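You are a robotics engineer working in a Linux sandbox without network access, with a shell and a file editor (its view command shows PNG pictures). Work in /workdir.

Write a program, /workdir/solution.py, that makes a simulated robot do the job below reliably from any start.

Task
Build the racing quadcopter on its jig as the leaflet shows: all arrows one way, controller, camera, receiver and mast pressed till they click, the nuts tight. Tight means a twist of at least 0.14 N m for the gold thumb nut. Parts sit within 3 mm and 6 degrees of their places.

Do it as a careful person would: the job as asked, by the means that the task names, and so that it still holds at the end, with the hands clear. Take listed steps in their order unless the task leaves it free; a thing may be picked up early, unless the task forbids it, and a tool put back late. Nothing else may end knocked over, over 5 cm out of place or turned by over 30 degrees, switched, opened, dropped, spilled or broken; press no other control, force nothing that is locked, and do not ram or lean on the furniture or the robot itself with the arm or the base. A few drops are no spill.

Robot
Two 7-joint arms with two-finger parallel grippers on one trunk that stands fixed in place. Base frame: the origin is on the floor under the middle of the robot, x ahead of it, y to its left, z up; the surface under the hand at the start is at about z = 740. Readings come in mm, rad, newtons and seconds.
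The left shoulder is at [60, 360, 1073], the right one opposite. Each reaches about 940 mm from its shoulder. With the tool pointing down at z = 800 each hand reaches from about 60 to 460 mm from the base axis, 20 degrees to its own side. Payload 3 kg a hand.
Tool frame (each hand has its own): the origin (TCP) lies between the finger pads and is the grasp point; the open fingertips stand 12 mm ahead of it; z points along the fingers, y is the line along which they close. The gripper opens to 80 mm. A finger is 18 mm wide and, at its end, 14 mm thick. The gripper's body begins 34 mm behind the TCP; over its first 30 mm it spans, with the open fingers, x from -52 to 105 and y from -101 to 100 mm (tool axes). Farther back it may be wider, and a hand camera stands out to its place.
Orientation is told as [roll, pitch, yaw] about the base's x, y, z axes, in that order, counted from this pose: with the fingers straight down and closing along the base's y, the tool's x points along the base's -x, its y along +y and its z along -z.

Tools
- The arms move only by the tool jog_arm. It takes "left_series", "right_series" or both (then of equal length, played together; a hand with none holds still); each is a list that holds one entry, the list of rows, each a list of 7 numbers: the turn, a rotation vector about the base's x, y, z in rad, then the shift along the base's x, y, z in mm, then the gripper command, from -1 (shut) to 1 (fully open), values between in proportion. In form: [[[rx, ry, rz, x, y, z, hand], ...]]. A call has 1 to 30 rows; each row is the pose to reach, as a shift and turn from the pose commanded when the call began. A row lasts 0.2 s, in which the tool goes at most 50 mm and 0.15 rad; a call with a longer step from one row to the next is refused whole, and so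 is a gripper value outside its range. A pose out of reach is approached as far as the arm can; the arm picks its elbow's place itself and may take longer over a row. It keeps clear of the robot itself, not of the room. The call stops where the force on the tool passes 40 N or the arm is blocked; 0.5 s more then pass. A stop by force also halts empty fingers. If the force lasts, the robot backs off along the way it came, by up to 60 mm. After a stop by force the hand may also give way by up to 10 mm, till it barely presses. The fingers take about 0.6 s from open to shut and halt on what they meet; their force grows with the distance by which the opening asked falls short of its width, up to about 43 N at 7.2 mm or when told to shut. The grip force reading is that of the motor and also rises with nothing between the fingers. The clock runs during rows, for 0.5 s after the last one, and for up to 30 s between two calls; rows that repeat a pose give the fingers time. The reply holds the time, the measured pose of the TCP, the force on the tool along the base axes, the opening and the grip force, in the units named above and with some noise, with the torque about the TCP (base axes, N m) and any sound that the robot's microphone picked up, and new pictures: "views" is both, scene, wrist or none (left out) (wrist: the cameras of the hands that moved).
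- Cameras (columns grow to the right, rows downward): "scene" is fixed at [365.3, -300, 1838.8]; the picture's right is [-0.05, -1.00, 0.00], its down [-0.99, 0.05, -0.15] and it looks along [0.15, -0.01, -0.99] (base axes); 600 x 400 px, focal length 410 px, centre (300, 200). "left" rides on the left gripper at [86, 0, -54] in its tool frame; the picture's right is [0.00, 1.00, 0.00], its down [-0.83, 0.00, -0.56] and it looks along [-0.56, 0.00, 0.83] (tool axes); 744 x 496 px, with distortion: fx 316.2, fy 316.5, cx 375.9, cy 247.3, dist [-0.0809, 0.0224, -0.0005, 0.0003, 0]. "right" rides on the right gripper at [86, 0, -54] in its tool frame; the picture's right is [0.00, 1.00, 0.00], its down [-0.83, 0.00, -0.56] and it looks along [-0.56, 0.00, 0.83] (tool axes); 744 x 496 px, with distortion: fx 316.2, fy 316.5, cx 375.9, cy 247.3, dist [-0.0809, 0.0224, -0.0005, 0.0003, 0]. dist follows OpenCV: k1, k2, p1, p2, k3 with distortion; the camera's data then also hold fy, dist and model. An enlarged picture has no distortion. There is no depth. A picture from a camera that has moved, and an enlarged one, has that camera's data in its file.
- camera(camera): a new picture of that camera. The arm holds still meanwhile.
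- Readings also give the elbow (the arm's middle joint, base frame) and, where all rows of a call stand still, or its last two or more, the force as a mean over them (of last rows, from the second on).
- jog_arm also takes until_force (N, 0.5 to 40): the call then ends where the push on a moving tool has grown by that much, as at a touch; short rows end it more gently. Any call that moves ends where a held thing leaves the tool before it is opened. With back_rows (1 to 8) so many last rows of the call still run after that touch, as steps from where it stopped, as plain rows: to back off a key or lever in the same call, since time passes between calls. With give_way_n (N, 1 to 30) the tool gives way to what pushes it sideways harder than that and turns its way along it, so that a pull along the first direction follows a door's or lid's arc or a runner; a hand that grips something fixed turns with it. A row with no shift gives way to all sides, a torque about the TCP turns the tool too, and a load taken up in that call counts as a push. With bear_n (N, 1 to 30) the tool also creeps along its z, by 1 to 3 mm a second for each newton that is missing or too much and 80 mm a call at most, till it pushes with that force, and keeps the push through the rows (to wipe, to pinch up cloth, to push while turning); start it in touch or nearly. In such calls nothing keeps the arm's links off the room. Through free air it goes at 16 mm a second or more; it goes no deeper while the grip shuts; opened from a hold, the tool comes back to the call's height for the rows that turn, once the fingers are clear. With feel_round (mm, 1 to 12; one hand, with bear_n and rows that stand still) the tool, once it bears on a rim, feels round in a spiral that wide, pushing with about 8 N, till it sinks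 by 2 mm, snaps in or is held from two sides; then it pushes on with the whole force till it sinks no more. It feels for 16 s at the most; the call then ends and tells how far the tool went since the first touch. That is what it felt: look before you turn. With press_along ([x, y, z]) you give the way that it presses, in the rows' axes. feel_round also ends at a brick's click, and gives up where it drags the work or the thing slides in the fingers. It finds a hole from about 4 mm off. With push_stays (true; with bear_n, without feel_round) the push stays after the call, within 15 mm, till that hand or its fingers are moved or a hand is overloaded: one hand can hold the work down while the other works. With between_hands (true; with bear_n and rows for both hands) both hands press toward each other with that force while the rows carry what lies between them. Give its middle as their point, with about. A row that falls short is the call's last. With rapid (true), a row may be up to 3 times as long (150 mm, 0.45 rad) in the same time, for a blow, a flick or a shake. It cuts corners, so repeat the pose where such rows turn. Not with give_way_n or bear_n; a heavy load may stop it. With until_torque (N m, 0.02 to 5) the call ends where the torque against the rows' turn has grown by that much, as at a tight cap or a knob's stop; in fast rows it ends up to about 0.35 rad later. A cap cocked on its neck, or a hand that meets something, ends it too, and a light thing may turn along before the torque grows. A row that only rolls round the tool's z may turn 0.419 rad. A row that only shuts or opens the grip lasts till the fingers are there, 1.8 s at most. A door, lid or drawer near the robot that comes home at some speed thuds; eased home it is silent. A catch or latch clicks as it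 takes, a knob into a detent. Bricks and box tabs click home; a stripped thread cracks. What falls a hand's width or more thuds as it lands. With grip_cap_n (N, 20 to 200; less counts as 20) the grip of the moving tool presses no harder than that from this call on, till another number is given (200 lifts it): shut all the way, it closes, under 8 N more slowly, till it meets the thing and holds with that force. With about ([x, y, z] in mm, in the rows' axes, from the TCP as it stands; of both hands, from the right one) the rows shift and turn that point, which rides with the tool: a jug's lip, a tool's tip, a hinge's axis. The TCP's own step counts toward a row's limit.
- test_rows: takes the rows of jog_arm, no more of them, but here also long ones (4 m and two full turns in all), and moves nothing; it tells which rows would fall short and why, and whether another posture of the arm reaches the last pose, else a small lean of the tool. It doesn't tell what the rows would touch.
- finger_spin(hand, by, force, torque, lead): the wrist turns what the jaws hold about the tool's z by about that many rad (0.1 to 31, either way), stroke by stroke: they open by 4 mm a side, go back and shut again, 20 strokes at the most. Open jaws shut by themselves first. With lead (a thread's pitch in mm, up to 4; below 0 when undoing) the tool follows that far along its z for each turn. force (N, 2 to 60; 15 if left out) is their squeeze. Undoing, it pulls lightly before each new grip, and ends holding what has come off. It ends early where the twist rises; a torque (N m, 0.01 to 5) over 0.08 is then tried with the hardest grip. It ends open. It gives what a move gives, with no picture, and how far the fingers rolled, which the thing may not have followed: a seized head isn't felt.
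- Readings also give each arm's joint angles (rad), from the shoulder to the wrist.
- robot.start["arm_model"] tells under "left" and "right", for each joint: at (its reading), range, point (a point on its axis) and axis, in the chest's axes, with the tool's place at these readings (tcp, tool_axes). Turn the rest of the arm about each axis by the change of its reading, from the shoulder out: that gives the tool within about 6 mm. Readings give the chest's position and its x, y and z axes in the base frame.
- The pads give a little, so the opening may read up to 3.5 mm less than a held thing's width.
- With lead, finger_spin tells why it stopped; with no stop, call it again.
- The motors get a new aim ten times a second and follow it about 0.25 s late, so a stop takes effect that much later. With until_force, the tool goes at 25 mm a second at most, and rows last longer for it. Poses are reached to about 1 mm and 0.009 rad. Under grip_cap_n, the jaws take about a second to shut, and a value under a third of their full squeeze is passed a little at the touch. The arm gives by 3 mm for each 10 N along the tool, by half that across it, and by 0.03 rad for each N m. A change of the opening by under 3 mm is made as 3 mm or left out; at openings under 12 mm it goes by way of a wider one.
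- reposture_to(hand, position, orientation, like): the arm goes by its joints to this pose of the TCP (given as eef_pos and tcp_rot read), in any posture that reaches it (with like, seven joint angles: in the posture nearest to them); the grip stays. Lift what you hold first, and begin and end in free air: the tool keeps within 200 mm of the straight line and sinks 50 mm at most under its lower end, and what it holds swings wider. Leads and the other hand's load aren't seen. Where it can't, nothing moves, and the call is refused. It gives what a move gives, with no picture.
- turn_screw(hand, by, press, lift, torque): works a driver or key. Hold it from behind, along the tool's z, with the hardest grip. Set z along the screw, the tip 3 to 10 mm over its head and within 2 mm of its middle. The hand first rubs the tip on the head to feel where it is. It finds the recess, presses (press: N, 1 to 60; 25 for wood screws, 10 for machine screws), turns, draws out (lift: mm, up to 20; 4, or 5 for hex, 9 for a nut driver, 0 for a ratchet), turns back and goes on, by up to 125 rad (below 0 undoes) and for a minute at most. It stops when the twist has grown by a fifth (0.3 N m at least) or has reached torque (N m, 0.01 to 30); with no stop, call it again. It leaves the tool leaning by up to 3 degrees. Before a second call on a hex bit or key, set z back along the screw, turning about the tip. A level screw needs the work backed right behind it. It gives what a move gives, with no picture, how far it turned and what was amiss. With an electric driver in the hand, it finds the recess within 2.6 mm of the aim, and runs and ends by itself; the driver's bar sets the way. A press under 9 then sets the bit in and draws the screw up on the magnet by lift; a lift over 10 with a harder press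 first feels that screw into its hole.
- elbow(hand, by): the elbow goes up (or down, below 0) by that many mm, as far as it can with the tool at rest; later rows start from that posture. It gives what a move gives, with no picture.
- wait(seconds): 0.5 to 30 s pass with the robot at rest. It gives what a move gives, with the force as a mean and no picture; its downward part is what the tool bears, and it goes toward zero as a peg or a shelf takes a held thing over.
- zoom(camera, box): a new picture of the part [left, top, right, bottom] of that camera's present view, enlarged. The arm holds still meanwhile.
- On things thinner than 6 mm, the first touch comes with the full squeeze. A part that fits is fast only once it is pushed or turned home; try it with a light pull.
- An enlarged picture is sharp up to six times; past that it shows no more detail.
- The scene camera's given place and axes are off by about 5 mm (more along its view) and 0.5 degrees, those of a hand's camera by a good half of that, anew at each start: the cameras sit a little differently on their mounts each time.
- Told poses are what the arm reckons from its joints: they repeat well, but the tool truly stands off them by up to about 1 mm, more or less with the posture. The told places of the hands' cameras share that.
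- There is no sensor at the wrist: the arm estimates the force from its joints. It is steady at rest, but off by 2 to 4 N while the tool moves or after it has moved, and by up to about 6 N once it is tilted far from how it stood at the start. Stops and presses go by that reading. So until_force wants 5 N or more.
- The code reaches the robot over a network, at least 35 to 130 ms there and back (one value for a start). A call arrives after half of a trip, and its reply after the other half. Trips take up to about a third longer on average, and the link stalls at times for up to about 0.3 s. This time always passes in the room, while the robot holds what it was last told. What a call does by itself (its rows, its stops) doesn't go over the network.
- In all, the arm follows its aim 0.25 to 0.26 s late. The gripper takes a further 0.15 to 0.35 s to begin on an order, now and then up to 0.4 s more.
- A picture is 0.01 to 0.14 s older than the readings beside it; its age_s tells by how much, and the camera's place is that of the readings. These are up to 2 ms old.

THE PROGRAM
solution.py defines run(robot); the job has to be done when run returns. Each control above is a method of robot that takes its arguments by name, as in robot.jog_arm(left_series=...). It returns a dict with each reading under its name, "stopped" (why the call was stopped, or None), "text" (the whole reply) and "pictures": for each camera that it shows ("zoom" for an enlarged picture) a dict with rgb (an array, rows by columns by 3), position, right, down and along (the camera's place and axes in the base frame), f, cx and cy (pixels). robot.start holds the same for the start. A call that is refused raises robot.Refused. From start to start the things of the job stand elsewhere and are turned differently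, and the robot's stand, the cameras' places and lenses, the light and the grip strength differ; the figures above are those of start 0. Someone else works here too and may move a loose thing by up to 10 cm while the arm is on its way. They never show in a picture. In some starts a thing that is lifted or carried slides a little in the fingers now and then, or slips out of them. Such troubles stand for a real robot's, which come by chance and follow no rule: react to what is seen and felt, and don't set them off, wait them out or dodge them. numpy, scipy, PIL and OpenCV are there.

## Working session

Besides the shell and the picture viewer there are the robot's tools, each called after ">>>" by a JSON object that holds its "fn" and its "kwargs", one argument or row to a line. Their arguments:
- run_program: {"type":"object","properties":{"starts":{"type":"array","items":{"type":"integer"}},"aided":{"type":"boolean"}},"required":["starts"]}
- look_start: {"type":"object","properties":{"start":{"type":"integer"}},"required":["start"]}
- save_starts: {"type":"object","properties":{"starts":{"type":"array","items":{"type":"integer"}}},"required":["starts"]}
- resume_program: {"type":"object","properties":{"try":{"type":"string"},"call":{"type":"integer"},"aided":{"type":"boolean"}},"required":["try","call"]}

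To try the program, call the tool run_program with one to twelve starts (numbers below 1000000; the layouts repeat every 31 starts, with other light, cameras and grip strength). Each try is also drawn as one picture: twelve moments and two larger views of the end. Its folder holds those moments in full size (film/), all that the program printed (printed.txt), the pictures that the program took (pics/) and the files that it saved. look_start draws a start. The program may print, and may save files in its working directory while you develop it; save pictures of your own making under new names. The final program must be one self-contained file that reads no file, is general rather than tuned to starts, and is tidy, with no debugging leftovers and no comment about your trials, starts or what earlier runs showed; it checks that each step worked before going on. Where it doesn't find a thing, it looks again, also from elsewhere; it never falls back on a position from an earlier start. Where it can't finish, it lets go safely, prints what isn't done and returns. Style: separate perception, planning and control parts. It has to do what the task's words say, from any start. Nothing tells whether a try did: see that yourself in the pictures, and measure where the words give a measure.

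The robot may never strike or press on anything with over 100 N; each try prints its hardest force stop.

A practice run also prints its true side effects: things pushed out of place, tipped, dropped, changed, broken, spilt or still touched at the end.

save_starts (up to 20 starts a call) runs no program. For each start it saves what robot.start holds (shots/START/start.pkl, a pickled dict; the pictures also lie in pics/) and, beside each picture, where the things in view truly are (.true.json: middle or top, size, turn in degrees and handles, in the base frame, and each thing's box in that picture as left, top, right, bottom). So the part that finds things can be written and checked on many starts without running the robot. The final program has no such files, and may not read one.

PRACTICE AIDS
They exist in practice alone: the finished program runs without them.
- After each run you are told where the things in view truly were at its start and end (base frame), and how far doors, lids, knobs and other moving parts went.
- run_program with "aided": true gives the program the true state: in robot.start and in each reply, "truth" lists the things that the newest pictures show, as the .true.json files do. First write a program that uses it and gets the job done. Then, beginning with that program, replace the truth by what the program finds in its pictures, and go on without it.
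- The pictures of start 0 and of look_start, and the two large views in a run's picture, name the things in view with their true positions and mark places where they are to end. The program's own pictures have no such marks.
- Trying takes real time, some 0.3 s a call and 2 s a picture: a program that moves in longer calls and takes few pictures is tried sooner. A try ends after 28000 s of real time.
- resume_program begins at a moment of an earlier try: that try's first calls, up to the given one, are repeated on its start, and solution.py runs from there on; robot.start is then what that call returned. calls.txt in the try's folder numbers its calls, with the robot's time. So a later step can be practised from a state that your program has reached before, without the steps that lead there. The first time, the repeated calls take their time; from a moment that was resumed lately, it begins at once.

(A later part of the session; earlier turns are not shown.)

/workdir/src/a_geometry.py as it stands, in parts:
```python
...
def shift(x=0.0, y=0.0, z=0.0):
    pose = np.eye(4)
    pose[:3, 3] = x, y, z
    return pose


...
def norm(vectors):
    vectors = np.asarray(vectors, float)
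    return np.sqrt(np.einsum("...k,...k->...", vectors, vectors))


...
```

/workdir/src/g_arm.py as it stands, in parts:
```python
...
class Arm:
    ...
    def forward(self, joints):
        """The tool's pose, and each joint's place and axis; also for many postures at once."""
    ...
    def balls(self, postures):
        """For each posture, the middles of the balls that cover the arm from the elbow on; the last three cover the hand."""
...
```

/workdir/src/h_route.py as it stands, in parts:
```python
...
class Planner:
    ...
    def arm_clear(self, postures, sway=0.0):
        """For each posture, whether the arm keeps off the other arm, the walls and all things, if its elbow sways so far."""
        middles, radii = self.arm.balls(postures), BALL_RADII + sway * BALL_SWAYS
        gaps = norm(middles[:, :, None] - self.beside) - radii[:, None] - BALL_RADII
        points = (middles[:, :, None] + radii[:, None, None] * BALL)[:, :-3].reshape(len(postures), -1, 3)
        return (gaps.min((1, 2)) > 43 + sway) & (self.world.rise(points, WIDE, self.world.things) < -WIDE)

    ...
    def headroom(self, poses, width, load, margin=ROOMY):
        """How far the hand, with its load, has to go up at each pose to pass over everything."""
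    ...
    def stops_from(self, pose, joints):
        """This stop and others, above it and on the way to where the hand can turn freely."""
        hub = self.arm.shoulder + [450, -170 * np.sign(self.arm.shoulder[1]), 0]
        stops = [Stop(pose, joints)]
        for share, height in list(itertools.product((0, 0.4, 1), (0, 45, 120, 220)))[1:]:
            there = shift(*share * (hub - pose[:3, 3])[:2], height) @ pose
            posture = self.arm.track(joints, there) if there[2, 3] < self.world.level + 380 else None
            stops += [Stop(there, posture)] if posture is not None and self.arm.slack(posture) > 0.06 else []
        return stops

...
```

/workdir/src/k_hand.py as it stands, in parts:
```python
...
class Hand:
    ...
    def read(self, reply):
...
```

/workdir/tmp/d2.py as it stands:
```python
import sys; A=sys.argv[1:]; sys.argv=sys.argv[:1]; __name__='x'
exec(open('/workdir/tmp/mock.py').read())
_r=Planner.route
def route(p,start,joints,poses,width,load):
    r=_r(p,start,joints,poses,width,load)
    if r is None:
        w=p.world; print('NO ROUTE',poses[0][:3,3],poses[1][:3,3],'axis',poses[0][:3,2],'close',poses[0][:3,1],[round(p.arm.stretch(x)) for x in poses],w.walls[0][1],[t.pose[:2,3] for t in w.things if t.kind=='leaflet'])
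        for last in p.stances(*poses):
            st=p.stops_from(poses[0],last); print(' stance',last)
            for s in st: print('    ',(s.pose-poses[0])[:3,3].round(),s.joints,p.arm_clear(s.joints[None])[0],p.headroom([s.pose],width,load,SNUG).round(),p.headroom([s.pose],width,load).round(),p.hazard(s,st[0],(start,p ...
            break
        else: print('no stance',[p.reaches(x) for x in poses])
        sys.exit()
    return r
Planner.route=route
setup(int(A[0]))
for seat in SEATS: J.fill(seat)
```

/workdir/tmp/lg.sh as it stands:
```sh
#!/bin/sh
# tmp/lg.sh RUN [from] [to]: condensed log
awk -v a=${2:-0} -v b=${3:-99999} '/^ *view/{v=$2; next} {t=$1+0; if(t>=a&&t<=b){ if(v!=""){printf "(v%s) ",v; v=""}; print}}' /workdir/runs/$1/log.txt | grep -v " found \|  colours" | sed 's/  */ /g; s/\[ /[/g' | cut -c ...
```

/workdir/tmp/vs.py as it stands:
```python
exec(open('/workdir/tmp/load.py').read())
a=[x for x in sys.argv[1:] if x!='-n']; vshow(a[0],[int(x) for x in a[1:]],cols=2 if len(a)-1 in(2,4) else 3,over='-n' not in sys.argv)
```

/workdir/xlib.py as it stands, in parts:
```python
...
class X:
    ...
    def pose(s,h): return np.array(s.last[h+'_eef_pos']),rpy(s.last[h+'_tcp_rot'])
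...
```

View /workdir/tmp/o.png

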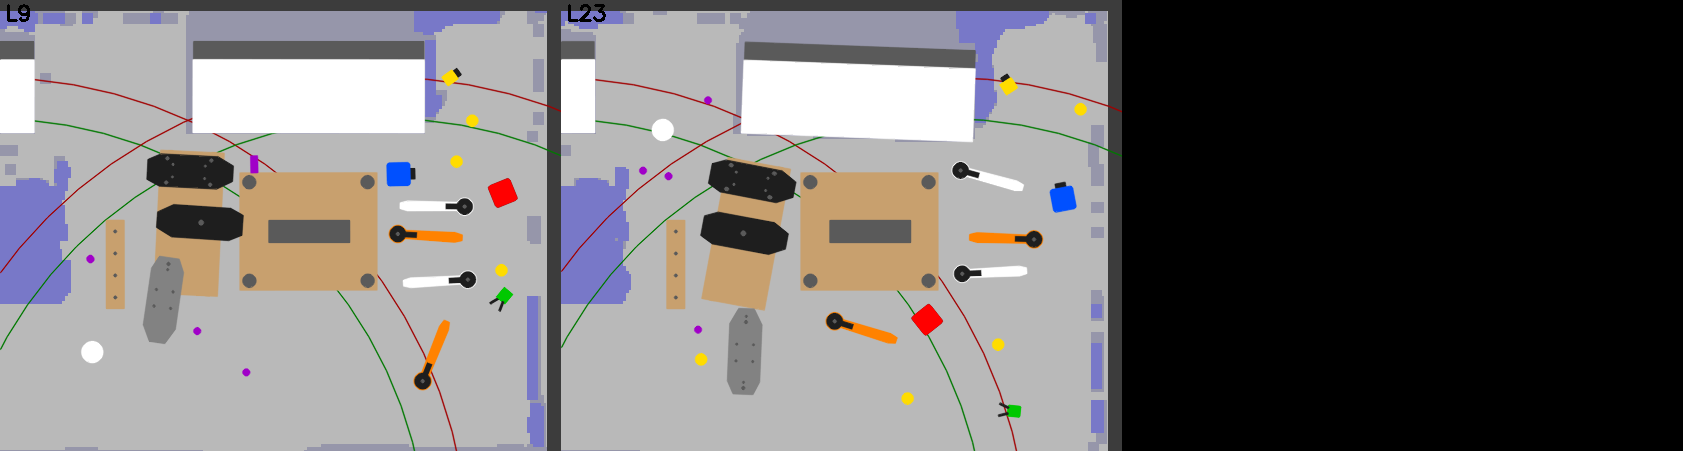

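```bash
cd /workdir && export OMP_NUM_THREADS=1 && python3 - <<'EOF'
s=open('tmp/d2.py').read()
s=s.replace("            break\n","""            a,b=st[2],st[6]; Q=np.linspace(a.joints,b.joints,9); m=p.arm.balls(Q); P=p.arm.forward(Q)[0]
            print('wall gaps',(w.walls[0][1]-m@w.walls[0][0]-BALL_RADII).round()); print(P[:,:3,3].round(),p.arm_clear(Q),p.headroom(P,width,load,SNUG),p.headroom(P,width,load,WIDE))
            break
""")
open('tmp/d2.py','w').write(s)
EOF
python3 tmp/d2.py 9 | tail -19
```

```text
     [-385.  309.  220.] [-0.27 -0.42  0.65  2.53  0.19  0.65 -3.29] True [-28.] [-18.] inf
wall gaps [[142.  66.  89. 163. 103. 102.  99. 110. 121. 158. 176. 141.  39. 130.]
 [144.  66. 106. 180. 124. 122. 117. 114. 128. 168. 190. 162.  61. 153.]
 [147.  67. 122. 196. 144. 141. 136. 119. 136. 179. 203. 183.  82. 174.]
 [152.  71. 139. 212. 163. 159. 153. 126. 145. 190. 217. 202. 102. 194.]
 [159.  76. 154. 227. 180. 176. 170. 134. 155. 202. 230. 219. 119. 211.]
 [168.  83. 168. 241. 195. 191. 186. 143. 165. 213. 243. 234. 134. 226.]
 [178.  91. 181. 254. 208. 205. 200. 153. 176. 225. 255. 247. 146. 238.]
 [189. 102. 193. 266. 219. 216. 212. 164. 187. 236. 266. 257. 156. 247.]
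 [202. 114. 202. 275. 227. 225. 222. 176. 198. 247. 277. 264. 163. 253.]]
[[ 895. -499.  973.]
 [ 887. -476.  999.]
 [ 875. -454. 1021.]
 [ 859. -435. 1039.]
 [ 840. -417. 1053.]
 [ 819. -402. 1064.]
 [ 795. -390. 1070.]
 [ 769. -381. 1073.]
 [ 741. -375. 1073.]] [ True  True  True  True  True  True  True  True  True] [-27.5   94.29  63.04  11.67 -27.5  -27.5  -27.5  -27.5  -27.5 ] [-26.    95.8   68.61  17.24 -26.   -26.   -26.   -26.   -26.  ]
```

```bash
cd /workdir && export OMP_NUM_THREADS=1 && python3 - <<'EOF'
import sys; sys.path.insert(0,'tmp'); from sub import sub
sub('h_','''        hub = self.arm.shoulder + [450, -170 * np.sign(self.arm.shoulder[1]), 0]
        stops = [Stop(pose, joints)]
        for share, height in list(itertools.product((0, 0.4, 1), (0, 45, 120, 220)))[1:]:
            there = shift(*share * (hub - pose[:3, 3])[:2], height) @ pose
''','''        inward = (self.arm.shoulder - pose[:3, 3])[:2]
        to_hub = inward + [450, -170 * np.sign(self.arm.shoulder[1])]
        stops, offsets = [Stop(pose, joints)], [(0, 0), 0.4 * to_hub, to_hub] + [0.16 * inward] * int(norm(inward) > 650)
        for offset, height in list(itertools.product(offsets, (0, 45, 120, 220)))[1:]:
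            there = shift(*offset, height) @ pose
''')
EOF
python3 tmp/mock.py 23 & python3 tmp/mock.py 9; wait
```

```text
== 9
== 23
   ! travel right no route [ 646. -379.  798.] [ 895. -499.  853.]
   nut:r>49!695 standof:l>40!704 whitear:r40 HOE(camera,114,26,701) orangea:r> powerbo:r> receive:r>15 camera:r> camera:r>-26 standof:l> standof:l> nut:r>15 mast:l>-15 sim 798 cpu 24
   FAILED search nut 18
   bottomp:r> standof:r> orangea:r49 orangea:r55 HOE(camera,36,26,702) camera:r>40!706 orangea:r>15 powerbo:r> receive:r>49 standof:r>-26 nut:r>-15 sim 696 cpu 27
```

>>> {"fn": "run_program", "kwargs": {
  "starts": [93,95,96,99,101,102,105,106,107,108,109,110],
  "aided": true
}}

```text
start 93: the program ran to its end; ended at 945 s after 714 calls; force stops 0; side effects: none; picture: runs/021_start93/film.png
truly, at the start (base frame, mm): bottom plate middle [865.0, 10.0, 773.0], turned 122.0 degrees; orange motor arm middle [596.0, -559.0, 757.0], turned -65.0 degrees; orange motor arm middle [382.0, -407.0, 757.0], turned -124.0 degrees; white motor arm middle [409.0, -530.0, 757.0], turned -24.0 degrees; white motor arm middle [699.0, -591.0, 757.0], turned -85.0 degrees; grey deck plate middle [447.0, -219.0, 751.0], turned -172.0 degrees; blue power board middle [828.0, -591.0, 744.0], turned 133.0 degrees; purple standoff middle [801.0, -192.0, 755.0], turned -158.0 degrees; purple standoff middle [438.0, -151.0, 755.0], turned -21.0 degrees; purple standoff middle [390.0, 27.0, 755.0], turned 102.0 degrees; purple standoff middle [500.0, 17.0, 755.0], turned 179.0 degrees; top plate middle [466.0, -50.0, 755.0], turned 0.0 degrees; red flight controller middle [480.0, -612.0, 745.0], turned -83.0 degrees; yellow nose camera middle [644.0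, -673.0, 749.0], turned 120.0 degrees; green tail receiver middle [514.0, -682.0, 748.0], turned 31.0 degrees; white compass mast middle [706.0, 87.0, 762.0], turned 77.0 degrees
truly, at the end (base frame, mm): bottom plate middle [650.0, -322.0, 784.0], turned -90.0 degrees; orange motor arm middle [704.0, -392.0, 778.0], turned -45.0 degrees; orange motor arm middle [597.0, -392.0, 778.0], turned -134.0 degrees; white motor arm middle [596.0, -248.0, 778.0], turned 135.0 degrees; white motor arm middle [703.0, -247.0, 778.0], turned 46.0 degrees; grey deck plate middle [650.0, -322.0, 777.0], turned -90.0 degrees; blue power board middle [650.0, -315.0, 774.0], turned -90.0 degrees; purple standoff middle [673.0, -359.0, 784.0], turned 93.0 degrees; purple standoff middle [628.0, -359.0, 784.0], turned -5.0 degrees; purple standoff middle [628.0, -280.0, 784.0], turned 157.0 degrees; purple standoff middle [672.0, -280.0, 784.0], turned 156.0 degrees; top plate middle [650.0, -322.0, 805.0], turned -90.0 degrees; red flight controller middle [650.0, -320.0, 784.0], turned -90.0 degrees; yellow nose camera middle [650.0, -385.0, 781.0], turned -89.0 degrees; green tail receiver middle [650.0, -252.0, 777.0], turned -90.0 degrees; white compass mast middle [650.0, -320.0, 824.0], turned -65.0 degrees
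120 not there orange arm [ 595. -560.  756.]
253 felt white arm [-1.11  1.06  0.24] stopped in row 2 (right hand): it sank and bears again, or is held from two sides; the commanded pose is now the measured one
292 felt deck plate [-0.43  1.4  -0.1 ] stopped in row 2 (right hand): it sank and bears again, or is held from two sides; the commanded pose is now the measured one
386 felt controller [-1.89  3.49  1.38] stopped in row 2 (right hand): it sank and bears again, or is held from two sides; the commanded pose is now the measured one
452 felt receiver [-3.28 -0.5   0.99] stopped in row 2 (right hand): it sank and bears again, or is held from two sides; the commanded pose is now the measured one
546 felt camera [-2.35  0.28  1.91] stopped in row 2 (right hand): it sank and bears again, or is held from two sides; the commanded pose is now the measured one
583 felt standoff [-0.91  2.17  0.33] stopped in row 2 (right hand): it sank and bears again, or is held from two sides; the commanded pose is now the measured one
697 felt standoff [-1.36  0.99  0.22] stopped in row 2 (right hand): it sank and bears again, or is held from two sides; the commanded pose is now the measured one
729 felt top plate [-0.87  2.31  0.1 ] stopped in row 2 (right hand): it sank and bears again, or is held from two sides; the commanded pose is now the measured one
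767 felt nut [-2.09  1.11  4.67] stopped in row 2 (right hand): it sank and bears again, or is held from two sides; the commanded pose is now the measured one
804 felt nut [-1.93  1.49  3.93] stopped in row 2 (right hand): it sank and bears again, or is held from two sides; the commanded pose is now the measured one
821 travel right no route [841. -12. 788.] [ 477. -255.  766.]
900 felt nut [-2.34  1.45  4.46] stopped in row 2 (right hand): it sank and bears again, or is held from two sides; the commanded pose is now the measured one
936 felt mast [-0.95  2.53  1.23] stopped in row 2 (right hand): it sank and bears again, or is held from two sides; the commanded pose is now the measured one

start 95: the program ran to its end; ended at 877 s after 707 calls; force stops 0; side effects: none; picture: runs/021_start95/film.png
truly, at the start (base frame, mm): bottom plate middle [745.0, 18.0, 781.0], turned -90.0 degrees; orange motor arm middle [426.0, -169.0, 757.0], turned -72.0 degrees; orange motor arm middle [496.0, -457.0, 757.0], turned 94.0 degrees; white motor arm middle [555.0, -448.0, 757.0], turned -91.0 degrees; white motor arm middle [745.0, -483.0, 757.0], turned -87.0 degrees; grey deck plate middle [516.0, 82.0, 759.0], turned -180.0 degrees; blue power board middle [916.0, -490.0, 744.0], turned -67.0 degrees; purple standoff middle [747.0, 143.0, 755.0], turned 77.0 degrees; purple standoff middle [351.0, -177.0, 755.0], turned 100.0 degrees; purple standoff middle [489.0, -33.0, 755.0], turned -43.0 degrees; purple standoff middle [676.0, -82.0, 755.0], turned 86.0 degrees; top plate middle [650.0, 18.0, 761.0], turned -90.0 degrees; red flight controller middle [637.0, -459.0, 745.0], turned 106.0 degrees; yellow nose camera middle [673.0, -564.0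, 749.0], turned 10.0 degrees; green tail receiver middle [351.0, -344.0, 748.0], turned 111.0 degrees; white compass mast middle [848.0, 129.0, 762.0], turned -22.0 degrees
truly, at the end (base frame, mm): bottom plate middle [650.0, -222.0, 784.0], turned -90.0 degrees; orange motor arm middle [705.0, -292.0, 778.0], turned -45.0 degrees; orange motor arm middle [597.0, -292.0, 778.0], turned -135.0 degrees; white motor arm middle [704.0, -147.0, 778.0], turned 45.0 degrees; white motor arm middle [596.0, -147.0, 778.0], turned 135.0 degrees; grey deck plate middle [651.0, -222.0, 777.0], turned -90.0 degrees; blue power board middle [651.0, -215.0, 774.0], turned -90.0 degrees; purple standoff middle [628.0, -180.0, 784.0], turned 36.0 degrees; purple standoff middle [629.0, -259.0, 784.0], turned -23.0 degrees; purple standoff middle [673.0, -259.0, 784.0], turned 72.0 degrees; top plate middle [657.0, -197.0, 816.0], turned -91.0 degrees; red flight controller middle [651.0, -219.0, 784.0], turned -90.0 degrees; yellow nose camera middle [651.0, -285.0, 781.0], turned -90.0 degrees; green tail receiver middle [651.0, -152.0, 777.0], turned -90.0 degrees; white compass mast middle [444.0, 175.0, 762.0], turned -22.0 degrees; gold thumb nut middle [481.0, -276.0, 746.0], turned -68.0 degrees
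196 dropped orange arm [ 404. -490.  848.]
210 not there white arm [ 745. -483.  757.]
842 dropped top plate [ 655. -201.  836.]
Stopped: the top plate cannot be reached. Not fitted: top plate, nut, nut, nut, nut, mast.

start 96: the program ran to its end; ended at 1038 s after 804 calls; force stops 3, the hardest at 44 N; side effects: none; picture: runs/021_start96/film.png
truly, at the start (base frame, mm): bottom plate middle [740.0, 96.0, 781.0], turned -99.0 degrees; orange motor arm middle [718.0, -383.0, 757.0], turned 82.0 degrees; orange motor arm middle [594.0, -390.0, 757.0], turned -67.0 degrees; white motor arm middle [726.0, -267.0, 757.0], turned -173.0 degrees; white motor arm middle [429.0, -363.0, 757.0], turned 49.0 degrees; grey deck plate middle [430.0, 95.0, 751.0], turned 107.0 degrees; blue power board middle [461.0, -477.0, 744.0], turned 71.0 degrees; purple standoff middle [505.0, -41.0, 755.0], turned -50.0 degrees; purple standoff middle [842.0, 271.0, 755.0], turned -135.0 degrees; purple standoff middle [713.0, -167.0, 761.0], turned 45.0 degrees; purple standoff middle [430.0, 287.0, 755.0], turned -129.0 degrees; top plate middle [466.0, -153.0, 749.0], turned -172.0 degrees; red flight controller middle [822.0, -391.0, 745.0], turned 92.0 degrees; yellow nose camera middle [415.0, -244.0, 749.0], turned -47.0 degrees; green tail receiver middle [717.0, -483.0, 748.0], turned 168.0 degrees; white compass mast middle [784.0, 240.0, 762.0], turned -154.0 degrees
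truly, at the end (base frame, mm): bottom plate middle [650.0, -122.0, 784.0], turned -90.0 degrees; orange motor arm middle [704.0, -192.0, 778.0], turned -45.0 degrees; orange motor arm middle [596.0, -192.0, 778.0], turned -135.0 degrees; white motor arm middle [704.0, -48.0, 778.0], turned 45.0 degrees; white motor arm middle [596.0, -48.0, 778.0], turned 135.0 degrees; grey deck plate middle [650.0, -122.0, 777.0], turned -90.0 degrees; blue power board middle [651.0, -115.0, 774.0], turned -90.0 degrees; purple standoff middle [628.0, -159.0, 784.0], turned -28.0 degrees; purple standoff middle [672.0, -79.0, 784.0], turned -94.0 degrees; purple standoff middle [628.0, -79.0, 784.0], turned 155.0 degrees; top plate middle [651.0, -122.0, 805.0], turned -90.0 degrees; red flight controller middle [651.0, -120.0, 784.0], turned -90.0 degrees; green tail receiver middle [650.0, -52.0, 777.0], turned -90.0 degrees; white compass mast middle [651.0, -119.0, 824.0], turned -160.0 degrees; gold thumb nut middle [672.0, -160.0, 813.0], turned 96.0 degrees; gold thumb nut middle [628.0, -80.0, 813.0], turned -54.0 degrees
85 refused right [ 672. -276.  797.] [ 738. -317. 1072.]

start 99: the program ran to its end; ended at 1031 s after 852 calls; force stops 0; side effects: none; picture: runs/021_start99/film.png
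truly, at the start (base frame, mm): bottom plate middle [735.0, 103.0, 781.0], turned -94.0 degrees; orange motor arm middle [646.0, -367.0, 757.0], turned -81.0 degrees; orange motor arm middle [436.0, -325.0, 757.0], turned -63.0 degrees; white motor arm middle [516.0, -333.0, 757.0], turned -89.0 degrees; white motor arm middle [707.0, -340.0, 757.0], turned -91.0 degrees; grey deck plate middle [518.0, -128.0, 756.0], turned -134.0 degrees; blue power board middle [902.0, -404.0, 744.0], turned 159.0 degrees; purple standoff middle [678.0, -95.0, 761.0], turned 27.0 degrees; purple standoff middle [804.0, 180.0, 755.0], turned -161.0 degrees; purple standoff middle [872.0, 182.0, 755.0], turned -15.0 degrees; purple standoff middle [405.0, 81.0, 755.0], turned 112.0 degrees; top plate middle [609.0, 114.0, 761.0], turned 50.0 degrees; red flight controller middle [548.0, -484.0, 745.0], turned -12.0 degrees; yellow nose camera middle [758.0, -326.0, 749.0], turned -162.0 degrees; green tail receiver middle [675.0, -505.0, 748.0], turned 20.0 degrees; white compass mast middle [823.0, 270.0, 762.0], turned -22.0 degrees
truly, at the end (base frame, mm): bottom plate middle [650.0, -122.0, 784.0], turned -90.0 degrees; orange motor arm middle [704.0, -192.0, 778.0], turned -45.0 degrees; orange motor arm middle [596.0, -192.0, 778.0], turned -135.0 degrees; white motor arm middle [596.0, -48.0, 778.0], turned 135.0 degrees; white motor arm middle [704.0, -47.0, 778.0], turned 45.0 degrees; grey deck plate middle [650.0, -122.0, 777.0], turned -90.0 degrees; blue power board middle [650.0, -115.0, 774.0], turned -90.0 degrees; purple standoff middle [672.0, -160.0, 784.0], turned 15.0 degrees; purple standoff middle [672.0, -79.0, 784.0], turned -122.0 degrees; purple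 standoff middle [628.0, -79.0, 784.0], turned -38.0 degrees; purple standoff middle [628.0, -160.0, 784.0], turned 152.0 degrees; top plate middle [650.0, -122.0, 805.0], turned -90.0 degrees; red flight controller middle [650.0, -120.0, 784.0], turned -90.0 degrees; green tail receiver middle [650.0, -52.0, 777.0], turned -90.0 degrees; white compass mast middle [650.0, -120.0, 824.0], turned -28.0 degrees; gold thumb nut middle [672.0, -160.0, 813.0], turned 141.0 degrees
527 travel right stopped (right hand): the arm was blocked; the commanded pose is now the measured one [ 669. -412.  792.] [ 664. -314.  767.]

start 101: the program ran to its end; ended at 993 s after 801 calls; force stops 1, the hardest at 40 N; side effects: none; picture: runs/021_start101/film.png
truly, at the start (base frame, mm): bottom plate middle [578.0, 182.0, 775.0], turned -2.0 degrees; orange motor arm middle [655.0, -339.0, 757.0], turned -28.0 degrees; orange motor arm middle [445.0, -112.0, 757.0], turned 161.0 degrees; white motor arm middle [416.0, -283.0, 757.0], turned -92.0 degrees; white motor arm middle [525.0, -371.0, 757.0], turned -106.0 degrees; grey deck plate middle [432.0, 241.0, 751.0], turned -92.0 degrees; blue power board middle [876.0, -460.0, 744.0], turned 36.0 degrees; purple standoff middle [920.0, 204.0, 755.0], turned 137.0 degrees; purple standoff middle [789.0, -143.0, 755.0], turned -98.0 degrees; purple standoff middle [595.0, 297.0, 755.0], turned -136.0 degrees; purple standoff middle [645.0, 5.0, 761.0], turned 18.0 degrees; top plate middle [535.0, 25.0, 755.0], turned -134.0 degrees; red flight controller middle [781.0, -207.0, 745.0], turned 12.0 degrees; yellow nose camera middle [572.0, -479.0, 749.0], turned 76.0 degrees; green tail receiver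 middle [631.0, -440.0, 748.0], turned 106.0 degrees; white compass mast middle [851.0, 181.0, 762.0], turned 172.0 degrees
truly, at the end (base frame, mm): bottom plate middle [650.0, -122.0, 784.0], turned -90.0 degrees; orange motor arm middle [705.0, -192.0, 778.0], turned -45.0 degrees; orange motor arm middle [597.0, -192.0, 778.0], turned -135.0 degrees; white motor arm middle [704.0, -48.0, 778.0], turned 45.0 degrees; white motor arm middle [597.0, -47.0, 778.0], turned 135.0 degrees; grey deck plate middle [651.0, -122.0, 777.0], turned -90.0 degrees; blue power board middle [650.0, -115.0, 774.0], turned -90.0 degrees; purple standoff middle [673.0, -79.0, 784.0], turned 93.0 degrees; purple standoff middle [673.0, -159.0, 784.0], turned -41.0 degrees; purple standoff middle [629.0, -80.0, 784.0], turned -124.0 degrees; purple standoff middle [629.0, -160.0, 784.0], turned 60.0 degrees; top plate middle [651.0, -117.0, 805.0], turned 90.0 degrees; red flight controller middle [650.0, -119.0, 784.0], turned -90.0 degrees; green tail receiver middle [650.0, -52.0, 777.0], turned -90.0 degrees; white compass mast middle [651.0, -119.0, 824.0], turned 173.0 degrees; gold thumb nut middle [628.0, -80.0, 813.0], turned -177.0 degrees
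546 no entry receiver 5.3

start 102: the program ran to its end; ended at 479 s after 374 calls; force stops 0; side effects: none; picture: runs/021_start102/film.png
truly, at the start (base frame, mm): bottom plate middle [759.0, -4.0, 781.0], turned -93.0 degrees; orange motor arm middle [642.0, -433.0, 757.0], turned 87.0 degrees; orange motor arm middle [425.0, -447.0, 757.0], turned 158.0 degrees; white motor arm middle [560.0, -459.0, 757.0], turned -87.0 degrees; white motor arm middle [696.0, -453.0, 757.0], turned -91.0 degrees; grey deck plate middle [525.0, 45.0, 766.0], turned 172.0 degrees; blue power board middle [754.0, -388.0, 744.0], turned 91.0 degrees; purple standoff middle [468.0, -17.0, 755.0], turned 90.0 degrees; purple standoff middle [600.0, 177.0, 755.0], turned 148.0 degrees; purple standoff middle [772.0, -121.0, 746.0], turned -89.0 degrees; purple standoff middle [393.0, -107.0, 755.0], turned -35.0 degrees; top plate middle [667.0, -22.0, 761.0], turned 86.0 degrees; red flight controller middle [720.0, -573.0, 745.0], turned -68.0 degrees; yellow nose camera middle [937.0, -480.0, 749.0], turned -55.0 degrees; green tail receiver middle [526.0, -570.0, 748.0], turned -39.0 degrees; white compass mast middle [430.0, 173.0, 762.0], turned -121.0 degrees
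truly, at the end (base frame, mm): bottom plate middle [650.0, -222.0, 784.0], turned -90.0 degrees; orange motor arm middle [704.0, -291.0, 778.0], turned -45.0 degrees; orange motor arm middle [597.0, -292.0, 778.0], turned -134.0 degrees; white motor arm middle [596.0, -148.0, 778.0], turned 135.0 degrees; white motor arm middle [704.0, -147.0, 778.0], turned 45.0 degrees; grey deck plate middle [651.0, -222.0, 777.0], turned -90.0 degrees; blue power board middle [651.0, -215.0, 774.0], turned -90.0 degrees; purple standoff middle [468.0, -17.0, 755.0], turned 90.0 degrees; purple standoff middle [600.0, 177.0, 755.0], turned 148.0 degrees; purple standoff middle [480.0, -375.0, 755.0], turned -80.0 degrees; purple standoff middle [393.0, -107.0, 755.0], turned -35.0 degrees; top plate middle [667.0, -22.0, 761.0], turned 86.0 degrees; red flight controller middle [651.0, -220.0, 784.0], turned -90.0 degrees; yellow nose camera middle [937.0, -480.0, 749.0], turned -55.0 degrees; green tail receiver middle [651.0, -152.0, 777.0], turned -90.0 degrees; white compass mast middle [430.0, 173.0, 762.0], turned -121.0 degrees
80 not there standoff [ 772. -120.  745.]
92 not there standoff [ 772. -120.  746.]
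Stopped: the camera cannot be reached. Not fitted: camera, standoff, standoff, standoff, standoff, top plate, nut, nut, nut, nut, mast.

start 105: the program ran to its end; ended at 1022 s after 781 calls; force stops 1, the hardest at 40 N; side effects: none; picture: runs/021_start105/film.png
truly, at the start (base frame, mm): bottom plate middle [745.0, 18.0, 781.0], turned -90.0 degrees; orange motor arm middle [908.0, -539.0, 757.0], turned 114.0 degrees; orange motor arm middle [386.0, -333.0, 757.0], turned 46.0 degrees; white motor arm middle [499.0, -266.0, 757.0], turned 73.0 degrees; white motor arm middle [777.0, -293.0, 757.0], turned -92.0 degrees; grey deck plate middle [430.0, -16.0, 751.0], turned -58.0 degrees; blue power board middle [750.0, -513.0, 744.0], turned -62.0 degrees; purple standoff middle [416.0, 103.0, 755.0], turned -139.0 degrees; purple standoff middle [480.0, 113.0, 755.0], turned -175.0 degrees; purple standoff middle [836.0, 97.0, 755.0], turned -128.0 degrees; purple standoff middle [685.0, 195.0, 755.0], turned 134.0 degrees; top plate middle [616.0, -82.0, 757.0], turned -45.0 degrees; red flight controller middle [678.0, -411.0, 745.0], turned -154.0 degrees; yellow nose camera middle [613.0, -416.0, 749.0], turned 92.0 degrees; green tail receiver middle [421.0, -432.0, 748.0], turned -24.0 degrees; white compass mast middle [759.0, 177.0, 762.0], turned -137.0 degrees
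truly, at the end (base frame, mm): bottom plate middle [650.0, -222.0, 784.0], turned -90.0 degrees; orange motor arm middle [596.0, -292.0, 778.0], turned -135.0 degrees; orange motor arm middle [705.0, -291.0, 778.0], turned -44.0 degrees; white motor arm middle [704.0, -147.0, 778.0], turned 45.0 degrees; white motor arm middle [596.0, -147.0, 778.0], turned 135.0 degrees; grey deck plate middle [650.0, -222.0, 777.0], turned -90.0 degrees; blue power board middle [650.0, -215.0, 774.0], turned -90.0 degrees; purple standoff middle [628.0, -179.0, 784.0], turned 154.0 degrees; purple standoff middle [628.0, -260.0, 784.0], turned -158.0 degrees; purple standoff middle [672.0, -259.0, 784.0], turned -60.0 degrees; purple standoff middle [672.0, -179.0, 784.0], turned 170.0 degrees; top plate middle [650.0, -222.0, 805.0], turned -90.0 degrees; red flight controller middle [650.0, -219.0, 784.0], turned -90.0 degrees; yellow nose camera middle [650.0, -285.0, 781.0], turned -90.0 degrees; green tail receiver middle [650.0, -152.0, 777.0], turned -90.0 degrees; white compass mast middle [650.0, -219.0, 824.0], turned -139.0 degrees
187 refused right [ 751. -472. 1016.] [ 695. -521.  894.]
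489 not there camera [ 612. -416.  749.]
840 no entry nut 7.1
907 no entry nut 8.0
929 travel right stopped (right hand): the force on the tool passed its limit at 40 N (the readings are from after the stop); the commanded pose is now the measured one [589. 187. 772.] [589. 187. 763.]

start 106: the program ran to its end; ended at 961 s after 786 calls; force stops 0; side effects: none; picture: runs/021_start106/film.png
truly, at the start (base frame, mm): bottom plate middle [740.0, 91.0, 781.0], turned -90.0 degrees; orange motor arm middle [512.0, -391.0, 757.0], turned 138.0 degrees; orange motor arm middle [507.0, -154.0, 757.0], turned 107.0 degrees; white motor arm middle [772.0, -130.0, 757.0], turned -84.0 degrees; white motor arm middle [645.0, -408.0, 757.0], turned 83.0 degrees; grey deck plate middle [607.0, 254.0, 760.0], turned -9.0 degrees; blue power board middle [772.0, -383.0, 744.0], turned -87.0 degrees; purple standoff middle [433.0, 31.0, 755.0], turned -71.0 degrees; purple standoff middle [418.0, -51.0, 755.0], turned -30.0 degrees; purple standoff middle [370.0, 237.0, 755.0], turned 97.0 degrees; purple standoff middle [869.0, 150.0, 755.0], turned 13.0 degrees; top plate middle [645.0, 91.0, 761.0], turned -90.0 degrees; red flight controller middle [915.0, -362.0, 745.0], turned 124.0 degrees; yellow nose camera middle [749.0, -480.0, 749.0], turned 177.0 degrees; green tail receiver middle [365.0, -430.0, 748.0], turned 147.0 degrees; white compass mast middle [812.0, 269.0, 762.0], turned -40.0 degrees
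truly, at the end (base frame, mm): bottom plate middle [650.0, -122.0, 784.0], turned -90.0 degrees; orange motor arm middle [597.0, -192.0, 778.0], turned -135.0 degrees; orange motor arm middle [704.0, -192.0, 778.0], turned -45.0 degrees; white motor arm middle [597.0, -47.0, 778.0], turned 135.0 degrees; white motor arm middle [705.0, -48.0, 778.0], turned 45.0 degrees; grey deck plate middle [651.0, -122.0, 777.0], turned -90.0 degrees; blue power board middle [651.0, -116.0, 774.0], turned -90.0 degrees; purple standoff middle [629.0, -160.0, 784.0], turned -32.0 degrees; purple standoff middle [629.0, -80.0, 784.0], turned 38.0 degrees; purple standoff middle [673.0, -80.0, 784.0], turned 54.0 degrees; top plate middle [651.0, -122.0, 805.0], turned -90.0 degrees; red flight controller middle [651.0, -120.0, 784.0], turned -90.0 degrees; green tail receiver middle [651.0, -53.0, 777.0], turned -90.0 degrees; white compass mast middle [651.0, -120.0, 824.0], turned -43.0 degrees; gold thumb nut middle [628.0, -160.0, 813.0], turned 23.0 degrees; gold thumb nut middle [672.0, -160.0, 813.0], turned 11.0 degrees
295 not there white arm [ 435. -155.  756.]
377 dropped deck plate [ 426. -164.  786.]

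start 107: the program ran to its end; ended at 1023 s after 822 calls; force stops 0; side effects: none; picture: runs/021_start107/film.png
truly, at the start (base frame, mm): bottom plate middle [724.0, 126.0, 781.0], turned 163.0 degrees; orange motor arm middle [808.0, -460.0, 757.0], turned -27.0 degrees; orange motor arm middle [352.0, -346.0, 757.0], turned 45.0 degrees; white motor arm middle [616.0, -373.0, 757.0], turned -103.0 degrees; white motor arm middle [894.0, -368.0, 757.0], turned -3.0 degrees; grey deck plate middle [580.0, 126.0, 766.0], turned -93.0 degrees; blue power board middle [718.0, -313.0, 744.0], turned 98.0 degrees; purple standoff middle [395.0, 78.0, 755.0], turned -97.0 degrees; purple standoff middle [473.0, 112.0, 755.0], turned -155.0 degrees; purple standoff middle [754.0, 280.0, 755.0], turned 10.0 degrees; purple standoff middle [411.0, 281.0, 755.0], turned -35.0 degrees; top plate middle [518.0, -63.0, 751.0], turned 152.0 degrees; red flight controller middle [469.0, -190.0, 745.0], turned 174.0 degrees; yellow nose camera middle [522.0, -296.0, 749.0], turned -73.0 degrees; green tail receiver middle [684.0, -483.0, 748.0], turned 160.0 degrees; white compass mast middle [863.0, 169.0, 762.0], turned 107.0 degrees
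truly, at the end (base frame, mm): bottom plate middle [650.0, -122.0, 784.0], turned -90.0 degrees; orange motor arm middle [597.0, -192.0, 778.0], turned -134.0 degrees; orange motor arm middle [705.0, -192.0, 778.0], turned -45.0 degrees; white motor arm middle [705.0, -48.0, 778.0], turned 45.0 degrees; white motor arm middle [597.0, -47.0, 778.0], turned 135.0 degrees; grey deck plate middle [650.0, -122.0, 777.0], turned -90.0 degrees; blue power board middle [651.0, -115.0, 774.0], turned -90.0 degrees; purple standoff middle [629.0, -160.0, 784.0], turned -67.0 degrees; purple standoff middle [673.0, -80.0, 784.0], turned 70.0 degrees; purple standoff middle [628.0, -80.0, 784.0], turned -121.0 degrees; top plate middle [651.0, -122.0, 805.0], turned -90.0 degrees; red flight controller middle [651.0, -119.0, 784.0], turned -90.0 degrees; yellow nose camera middle [651.0, -185.0, 781.0], turned -90.0 degrees; green tail receiver middle [650.0, -52.0, 777.0], turned -90.0 degrees; white compass mast middle [651.0, -120.0, 824.0], turned 115.0 degrees; gold thumb nut middle [628.0, -160.0, 813.0], turned 22.0 degrees
51 not there top plate [518. -64. 750.]
579 refused right [ 538. -315.  833.] [ 543. -316.  887.]

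start 108: the program ran to its end; ended at 1074 s after 824 calls; force stops 0; side effects: none; picture: runs/021_start108/film.png
truly, at the start (base frame, mm): bottom plate middle [745.0, 118.0, 781.0], turned -90.0 degrees; orange motor arm middle [458.0, -200.0, 757.0], turned 134.0 degrees; orange motor arm middle [505.0, -342.0, 757.0], turned -59.0 degrees; white motor arm middle [585.0, -350.0, 757.0], turned -90.0 degrees; white motor arm middle [692.0, -350.0, 757.0], turned -92.0 degrees; grey deck plate middle [510.0, 66.0, 761.0], turned 103.0 degrees; blue power board middle [756.0, -450.0, 744.0], turned 101.0 degrees; purple standoff middle [738.0, 243.0, 755.0], turned -144.0 degrees; purple standoff middle [582.0, 27.0, 755.0], turned -102.0 degrees; purple standoff middle [512.0, -94.0, 755.0], turned 89.0 degrees; purple standoff middle [790.0, -25.0, 755.0], turned 138.0 degrees; top plate middle [860.0, 186.0, 746.0], turned 73.0 degrees; red flight controller middle [644.0, -479.0, 745.0], turned -103.0 degrees; yellow nose camera middle [406.0, -458.0, 749.0], turned 70.0 degrees; green tail receiver middle [722.0, -508.0, 748.0], turned 3.0 degrees; white compass mast middle [746.0, 289.0, 762.0], turned -91.0 degrees
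truly, at the end (base frame, mm): bottom plate middle [650.0, -122.0, 784.0], turned -90.0 degrees; orange motor arm middle [704.0, -192.0, 778.0], turned -45.0 degrees; orange motor arm middle [597.0, -192.0, 778.0], turned -134.0 degrees; white motor arm middle [596.0, -47.0, 778.0], turned 135.0 degrees; white motor arm middle [704.0, -48.0, 778.0], turned 45.0 degrees; grey deck plate middle [650.0, -122.0, 777.0], turned -90.0 degrees; blue power board middle [650.0, -115.0, 774.0], turned -90.0 degrees; purple standoff middle [629.0, -80.0, 784.0], turned -171.0 degrees; purple standoff middle [629.0, -159.0, 784.0], turned -71.0 degrees; purple standoff middle [673.0, -80.0, 784.0], turned -171.0 degrees; top plate middle [651.0, -122.0, 805.0], turned -90.0 degrees; red flight controller middle [650.0, -119.0, 784.0], turned -90.0 degrees; green tail receiver middle [651.0, -52.0, 777.0], turned -90.0 degrees; white compass mast middle [651.0, -120.0, 824.0], turned -95.0 degrees; gold thumb nut middle [628.0, -80.0, 813.0], turned 34.0 degrees; gold thumb nut middle [672.0, -160.0, 813.0], turned -159.0 degrees
33 travel right no route [486. -87. 997.] [ 475. -495.  803.]
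433 travel right stopped (right hand): the arm was blocked (forearm on something outside); the commanded pose is now the measured one [ 697. -422.  812.] [ 679. -315.  766.]
524 refused right [ 548. -317.  834.] [ 528. -266.  888.]

start 109: the program ran to its end; ended at 1098 s after 867 calls; force stops 0; side effects: none; picture: runs/021_start109/film.png
truly, at the start (base frame, mm): bottom plate middle [742.0, 104.0, 781.0], turned -89.0 degrees; orange motor arm middle [450.0, -76.0, 757.0], turned 96.0 degrees; orange motor arm middle [591.0, -356.0, 757.0], turned 69.0 degrees; white motor arm middle [361.0, -312.0, 757.0], turned 119.0 degrees; white motor arm middle [758.0, -330.0, 757.0], turned -97.0 degrees; grey deck plate middle [459.0, -195.0, 751.0], turned 175.0 degrees; blue power board middle [845.0, -392.0, 744.0], turned -5.0 degrees; purple standoff middle [463.0, 161.0, 755.0], turned -88.0 degrees; purple standoff middle [664.0, 2.0, 761.0], turned -54.0 degrees; purple standoff middle [528.0, -39.0, 746.0], turned 89.0 degrees; purple standoff middle [725.0, -2.0, 761.0], turned 155.0 degrees; top plate middle [571.0, 103.0, 761.0], turned 90.0 degrees; red flight controller middle [695.0, -427.0, 745.0], turned -84.0 degrees; yellow nose camera middle [775.0, -500.0, 749.0], turned 142.0 degrees; green tail receiver middle [492.0, -476.0, 748.0], turned -18.0 degrees; white compass mast middle [771.0, 267.0, 762.0], turned -179.0 degrees
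truly, at the end (base frame, mm): bottom plate middle [650.0, -122.0, 784.0], turned -90.0 degrees; orange motor arm middle [596.0, -192.0, 778.0], turned -135.0 degrees; orange motor arm middle [704.0, -191.0, 778.0], turned -45.0 degrees; white motor arm middle [705.0, -48.0, 778.0], turned 45.0 degrees; white motor arm middle [597.0, -47.0, 778.0], turned 135.0 degrees; grey deck plate middle [650.0, -122.0, 777.0], turned -90.0 degrees; blue power board middle [651.0, -115.0, 774.0], turned -90.0 degrees; purple standoff middle [629.0, -79.0, 784.0], turned -34.0 degrees; purple standoff middle [673.0, -80.0, 784.0], turned -68.0 degrees; purple standoff middle [628.0, -159.0, 784.0], turned 172.0 degrees; purple standoff middle [672.0, -159.0, 784.0], turned -65.0 degrees; top plate middle [650.0, -123.0, 805.0], turned -90.0 degrees; red flight controller middle [651.0, -120.0, 784.0], turned -90.0 degrees; yellow nose camera middle [650.0, -185.0, 781.0], turned -90.0 degrees; green tail receiver middle [651.0, -52.0, 777.0], turned -90.0 degrees; white compass mast middle [650.0, -120.0, 824.0], turned 172.0 degrees
474 refused right [ 846. -392.  787.] [ 558. -268.  885.]
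674 travel right stopped (right hand): the arm was blocked; the commanded pose is now the measured one [ 755. -345.  828.] [ 711. -402.  768.]

start 110: the program ran to its end; ended at 914 s after 725 calls; force stops 0; side effects: none; picture: runs/021_start110/film.png
truly, at the start (base frame, mm): bottom plate middle [527.0, -118.0, 771.0], turned -128.0 degrees; orange motor arm middle [648.0, -340.0, 757.0], turned -93.0 degrees; orange motor arm middle [473.0, -383.0, 757.0], turned -168.0 degrees; white motor arm middle [693.0, -484.0, 757.0], turned -5.0 degrees; white motor arm middle [747.0, -375.0, 757.0], turned 144.0 degrees; grey deck plate middle [442.0, 115.0, 751.0], turned -105.0 degrees; blue power board middle [865.0, -451.0, 744.0], turned -89.0 degrees; purple standoff middle [609.0, 186.0, 755.0], turned 17.0 degrees; purple standoff middle [354.0, 110.0, 755.0], turned 96.0 degrees; purple standoff middle [342.0, 186.0, 755.0], turned 133.0 degrees; purple standoff middle [622.0, 284.0, 755.0], turned -66.0 degrees; top plate middle [715.0, 71.0, 759.0], turned 6.0 degrees; red flight controller middle [545.0, -460.0, 745.0], turned -53.0 degrees; yellow nose camera middle [341.0, -202.0, 749.0], turned -129.0 degrees; green tail receiver middle [520.0, -521.0, 748.0], turned -177.0 degrees; white compass mast middle [874.0, 224.0, 762.0], turned 69.0 degrees
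truly, at the end (base frame, mm): bottom plate middle [650.0, -122.0, 784.0], turned -90.0 degrees; orange motor arm middle [704.0, -191.0, 778.0], turned -45.0 degrees; orange motor arm middle [597.0, -192.0, 778.0], turned -135.0 degrees; white motor arm middle [596.0, -48.0, 778.0], turned 135.0 degrees; white motor arm middle [704.0, -47.0, 778.0], turned 45.0 degrees; grey deck plate middle [650.0, -122.0, 777.0], turned -90.0 degrees; blue power board middle [651.0, -115.0, 774.0], turned -90.0 degrees; purple standoff middle [672.0, -160.0, 784.0], turned -28.0 degrees; purple standoff middle [629.0, -160.0, 784.0], turned 123.0 degrees; purple standoff middle [628.0, -80.0, 784.0], turned 68.0 degrees; purple standoff middle [672.0, -79.0, 784.0], turned -66.0 degrees; top plate middle [651.0, -122.0, 805.0], turned -90.0 degrees; red flight controller middle [651.0, -119.0, 784.0], turned -90.0 degrees; green tail receiver middle [651.0, -52.0, 777.0], turned -91.0 degrees; white compass mast middle [651.0, -119.0, 824.0], turned 72.0 degrees; gold thumb nut middle [628.0, -160.0, 813.0], turned -167.0 degrees
96 refused right [ 510. -190.  985.] [ 410. -122.  766.]
496 no entry camera 5.2
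```

```bash
cd /workdir && grep -h "top plate" runs/021_start101/log.txt | cut -c1-170; tmp/lg.sh 021_start101 | grep -B1 -A8 "close top plate" | grep -o "^(v[0-9]*)" | tr '\n' ' '
```

```text
  32.3 found top plate [535.  24. 755.] 0.81 7
 795.4   close top plate 0.95 0.43 7.0
 795.4 inspect top plate 0.95 [ -3.06  -2.81  -0.34  -7.48 -20.79 177.69]
 796.7 take top plate right direct [38.  0.  2.] 1.42 [559.46  49.88 766.68] -6 46 548
 805.1   held top plate 0.55 [ 0.02 -0.02  0.13  0.09  0.08 -0.04] 0.71 [-4.91 -0.06  0.09 -0.2   0.03 -0.05]
 811.5   held top plate 0.74 [-0.    0.01 -0.06  0.03 -0.09  0.  ] 0.74 [ 0.    0.01 -0.08  0.03 -0.1   0.  ]
 820.3   seated? top plate 0.73 [ 0.15 -0.21 -0.02 -0.01 -0.07  0.04]
 820.3 SEATED top plate
(v95) (v96) (v97) (v98) 
```

```bash
cd /workdir && python3 tmp/vs.py 021_start101 95 96 97 98
```

```text
(no output)
```

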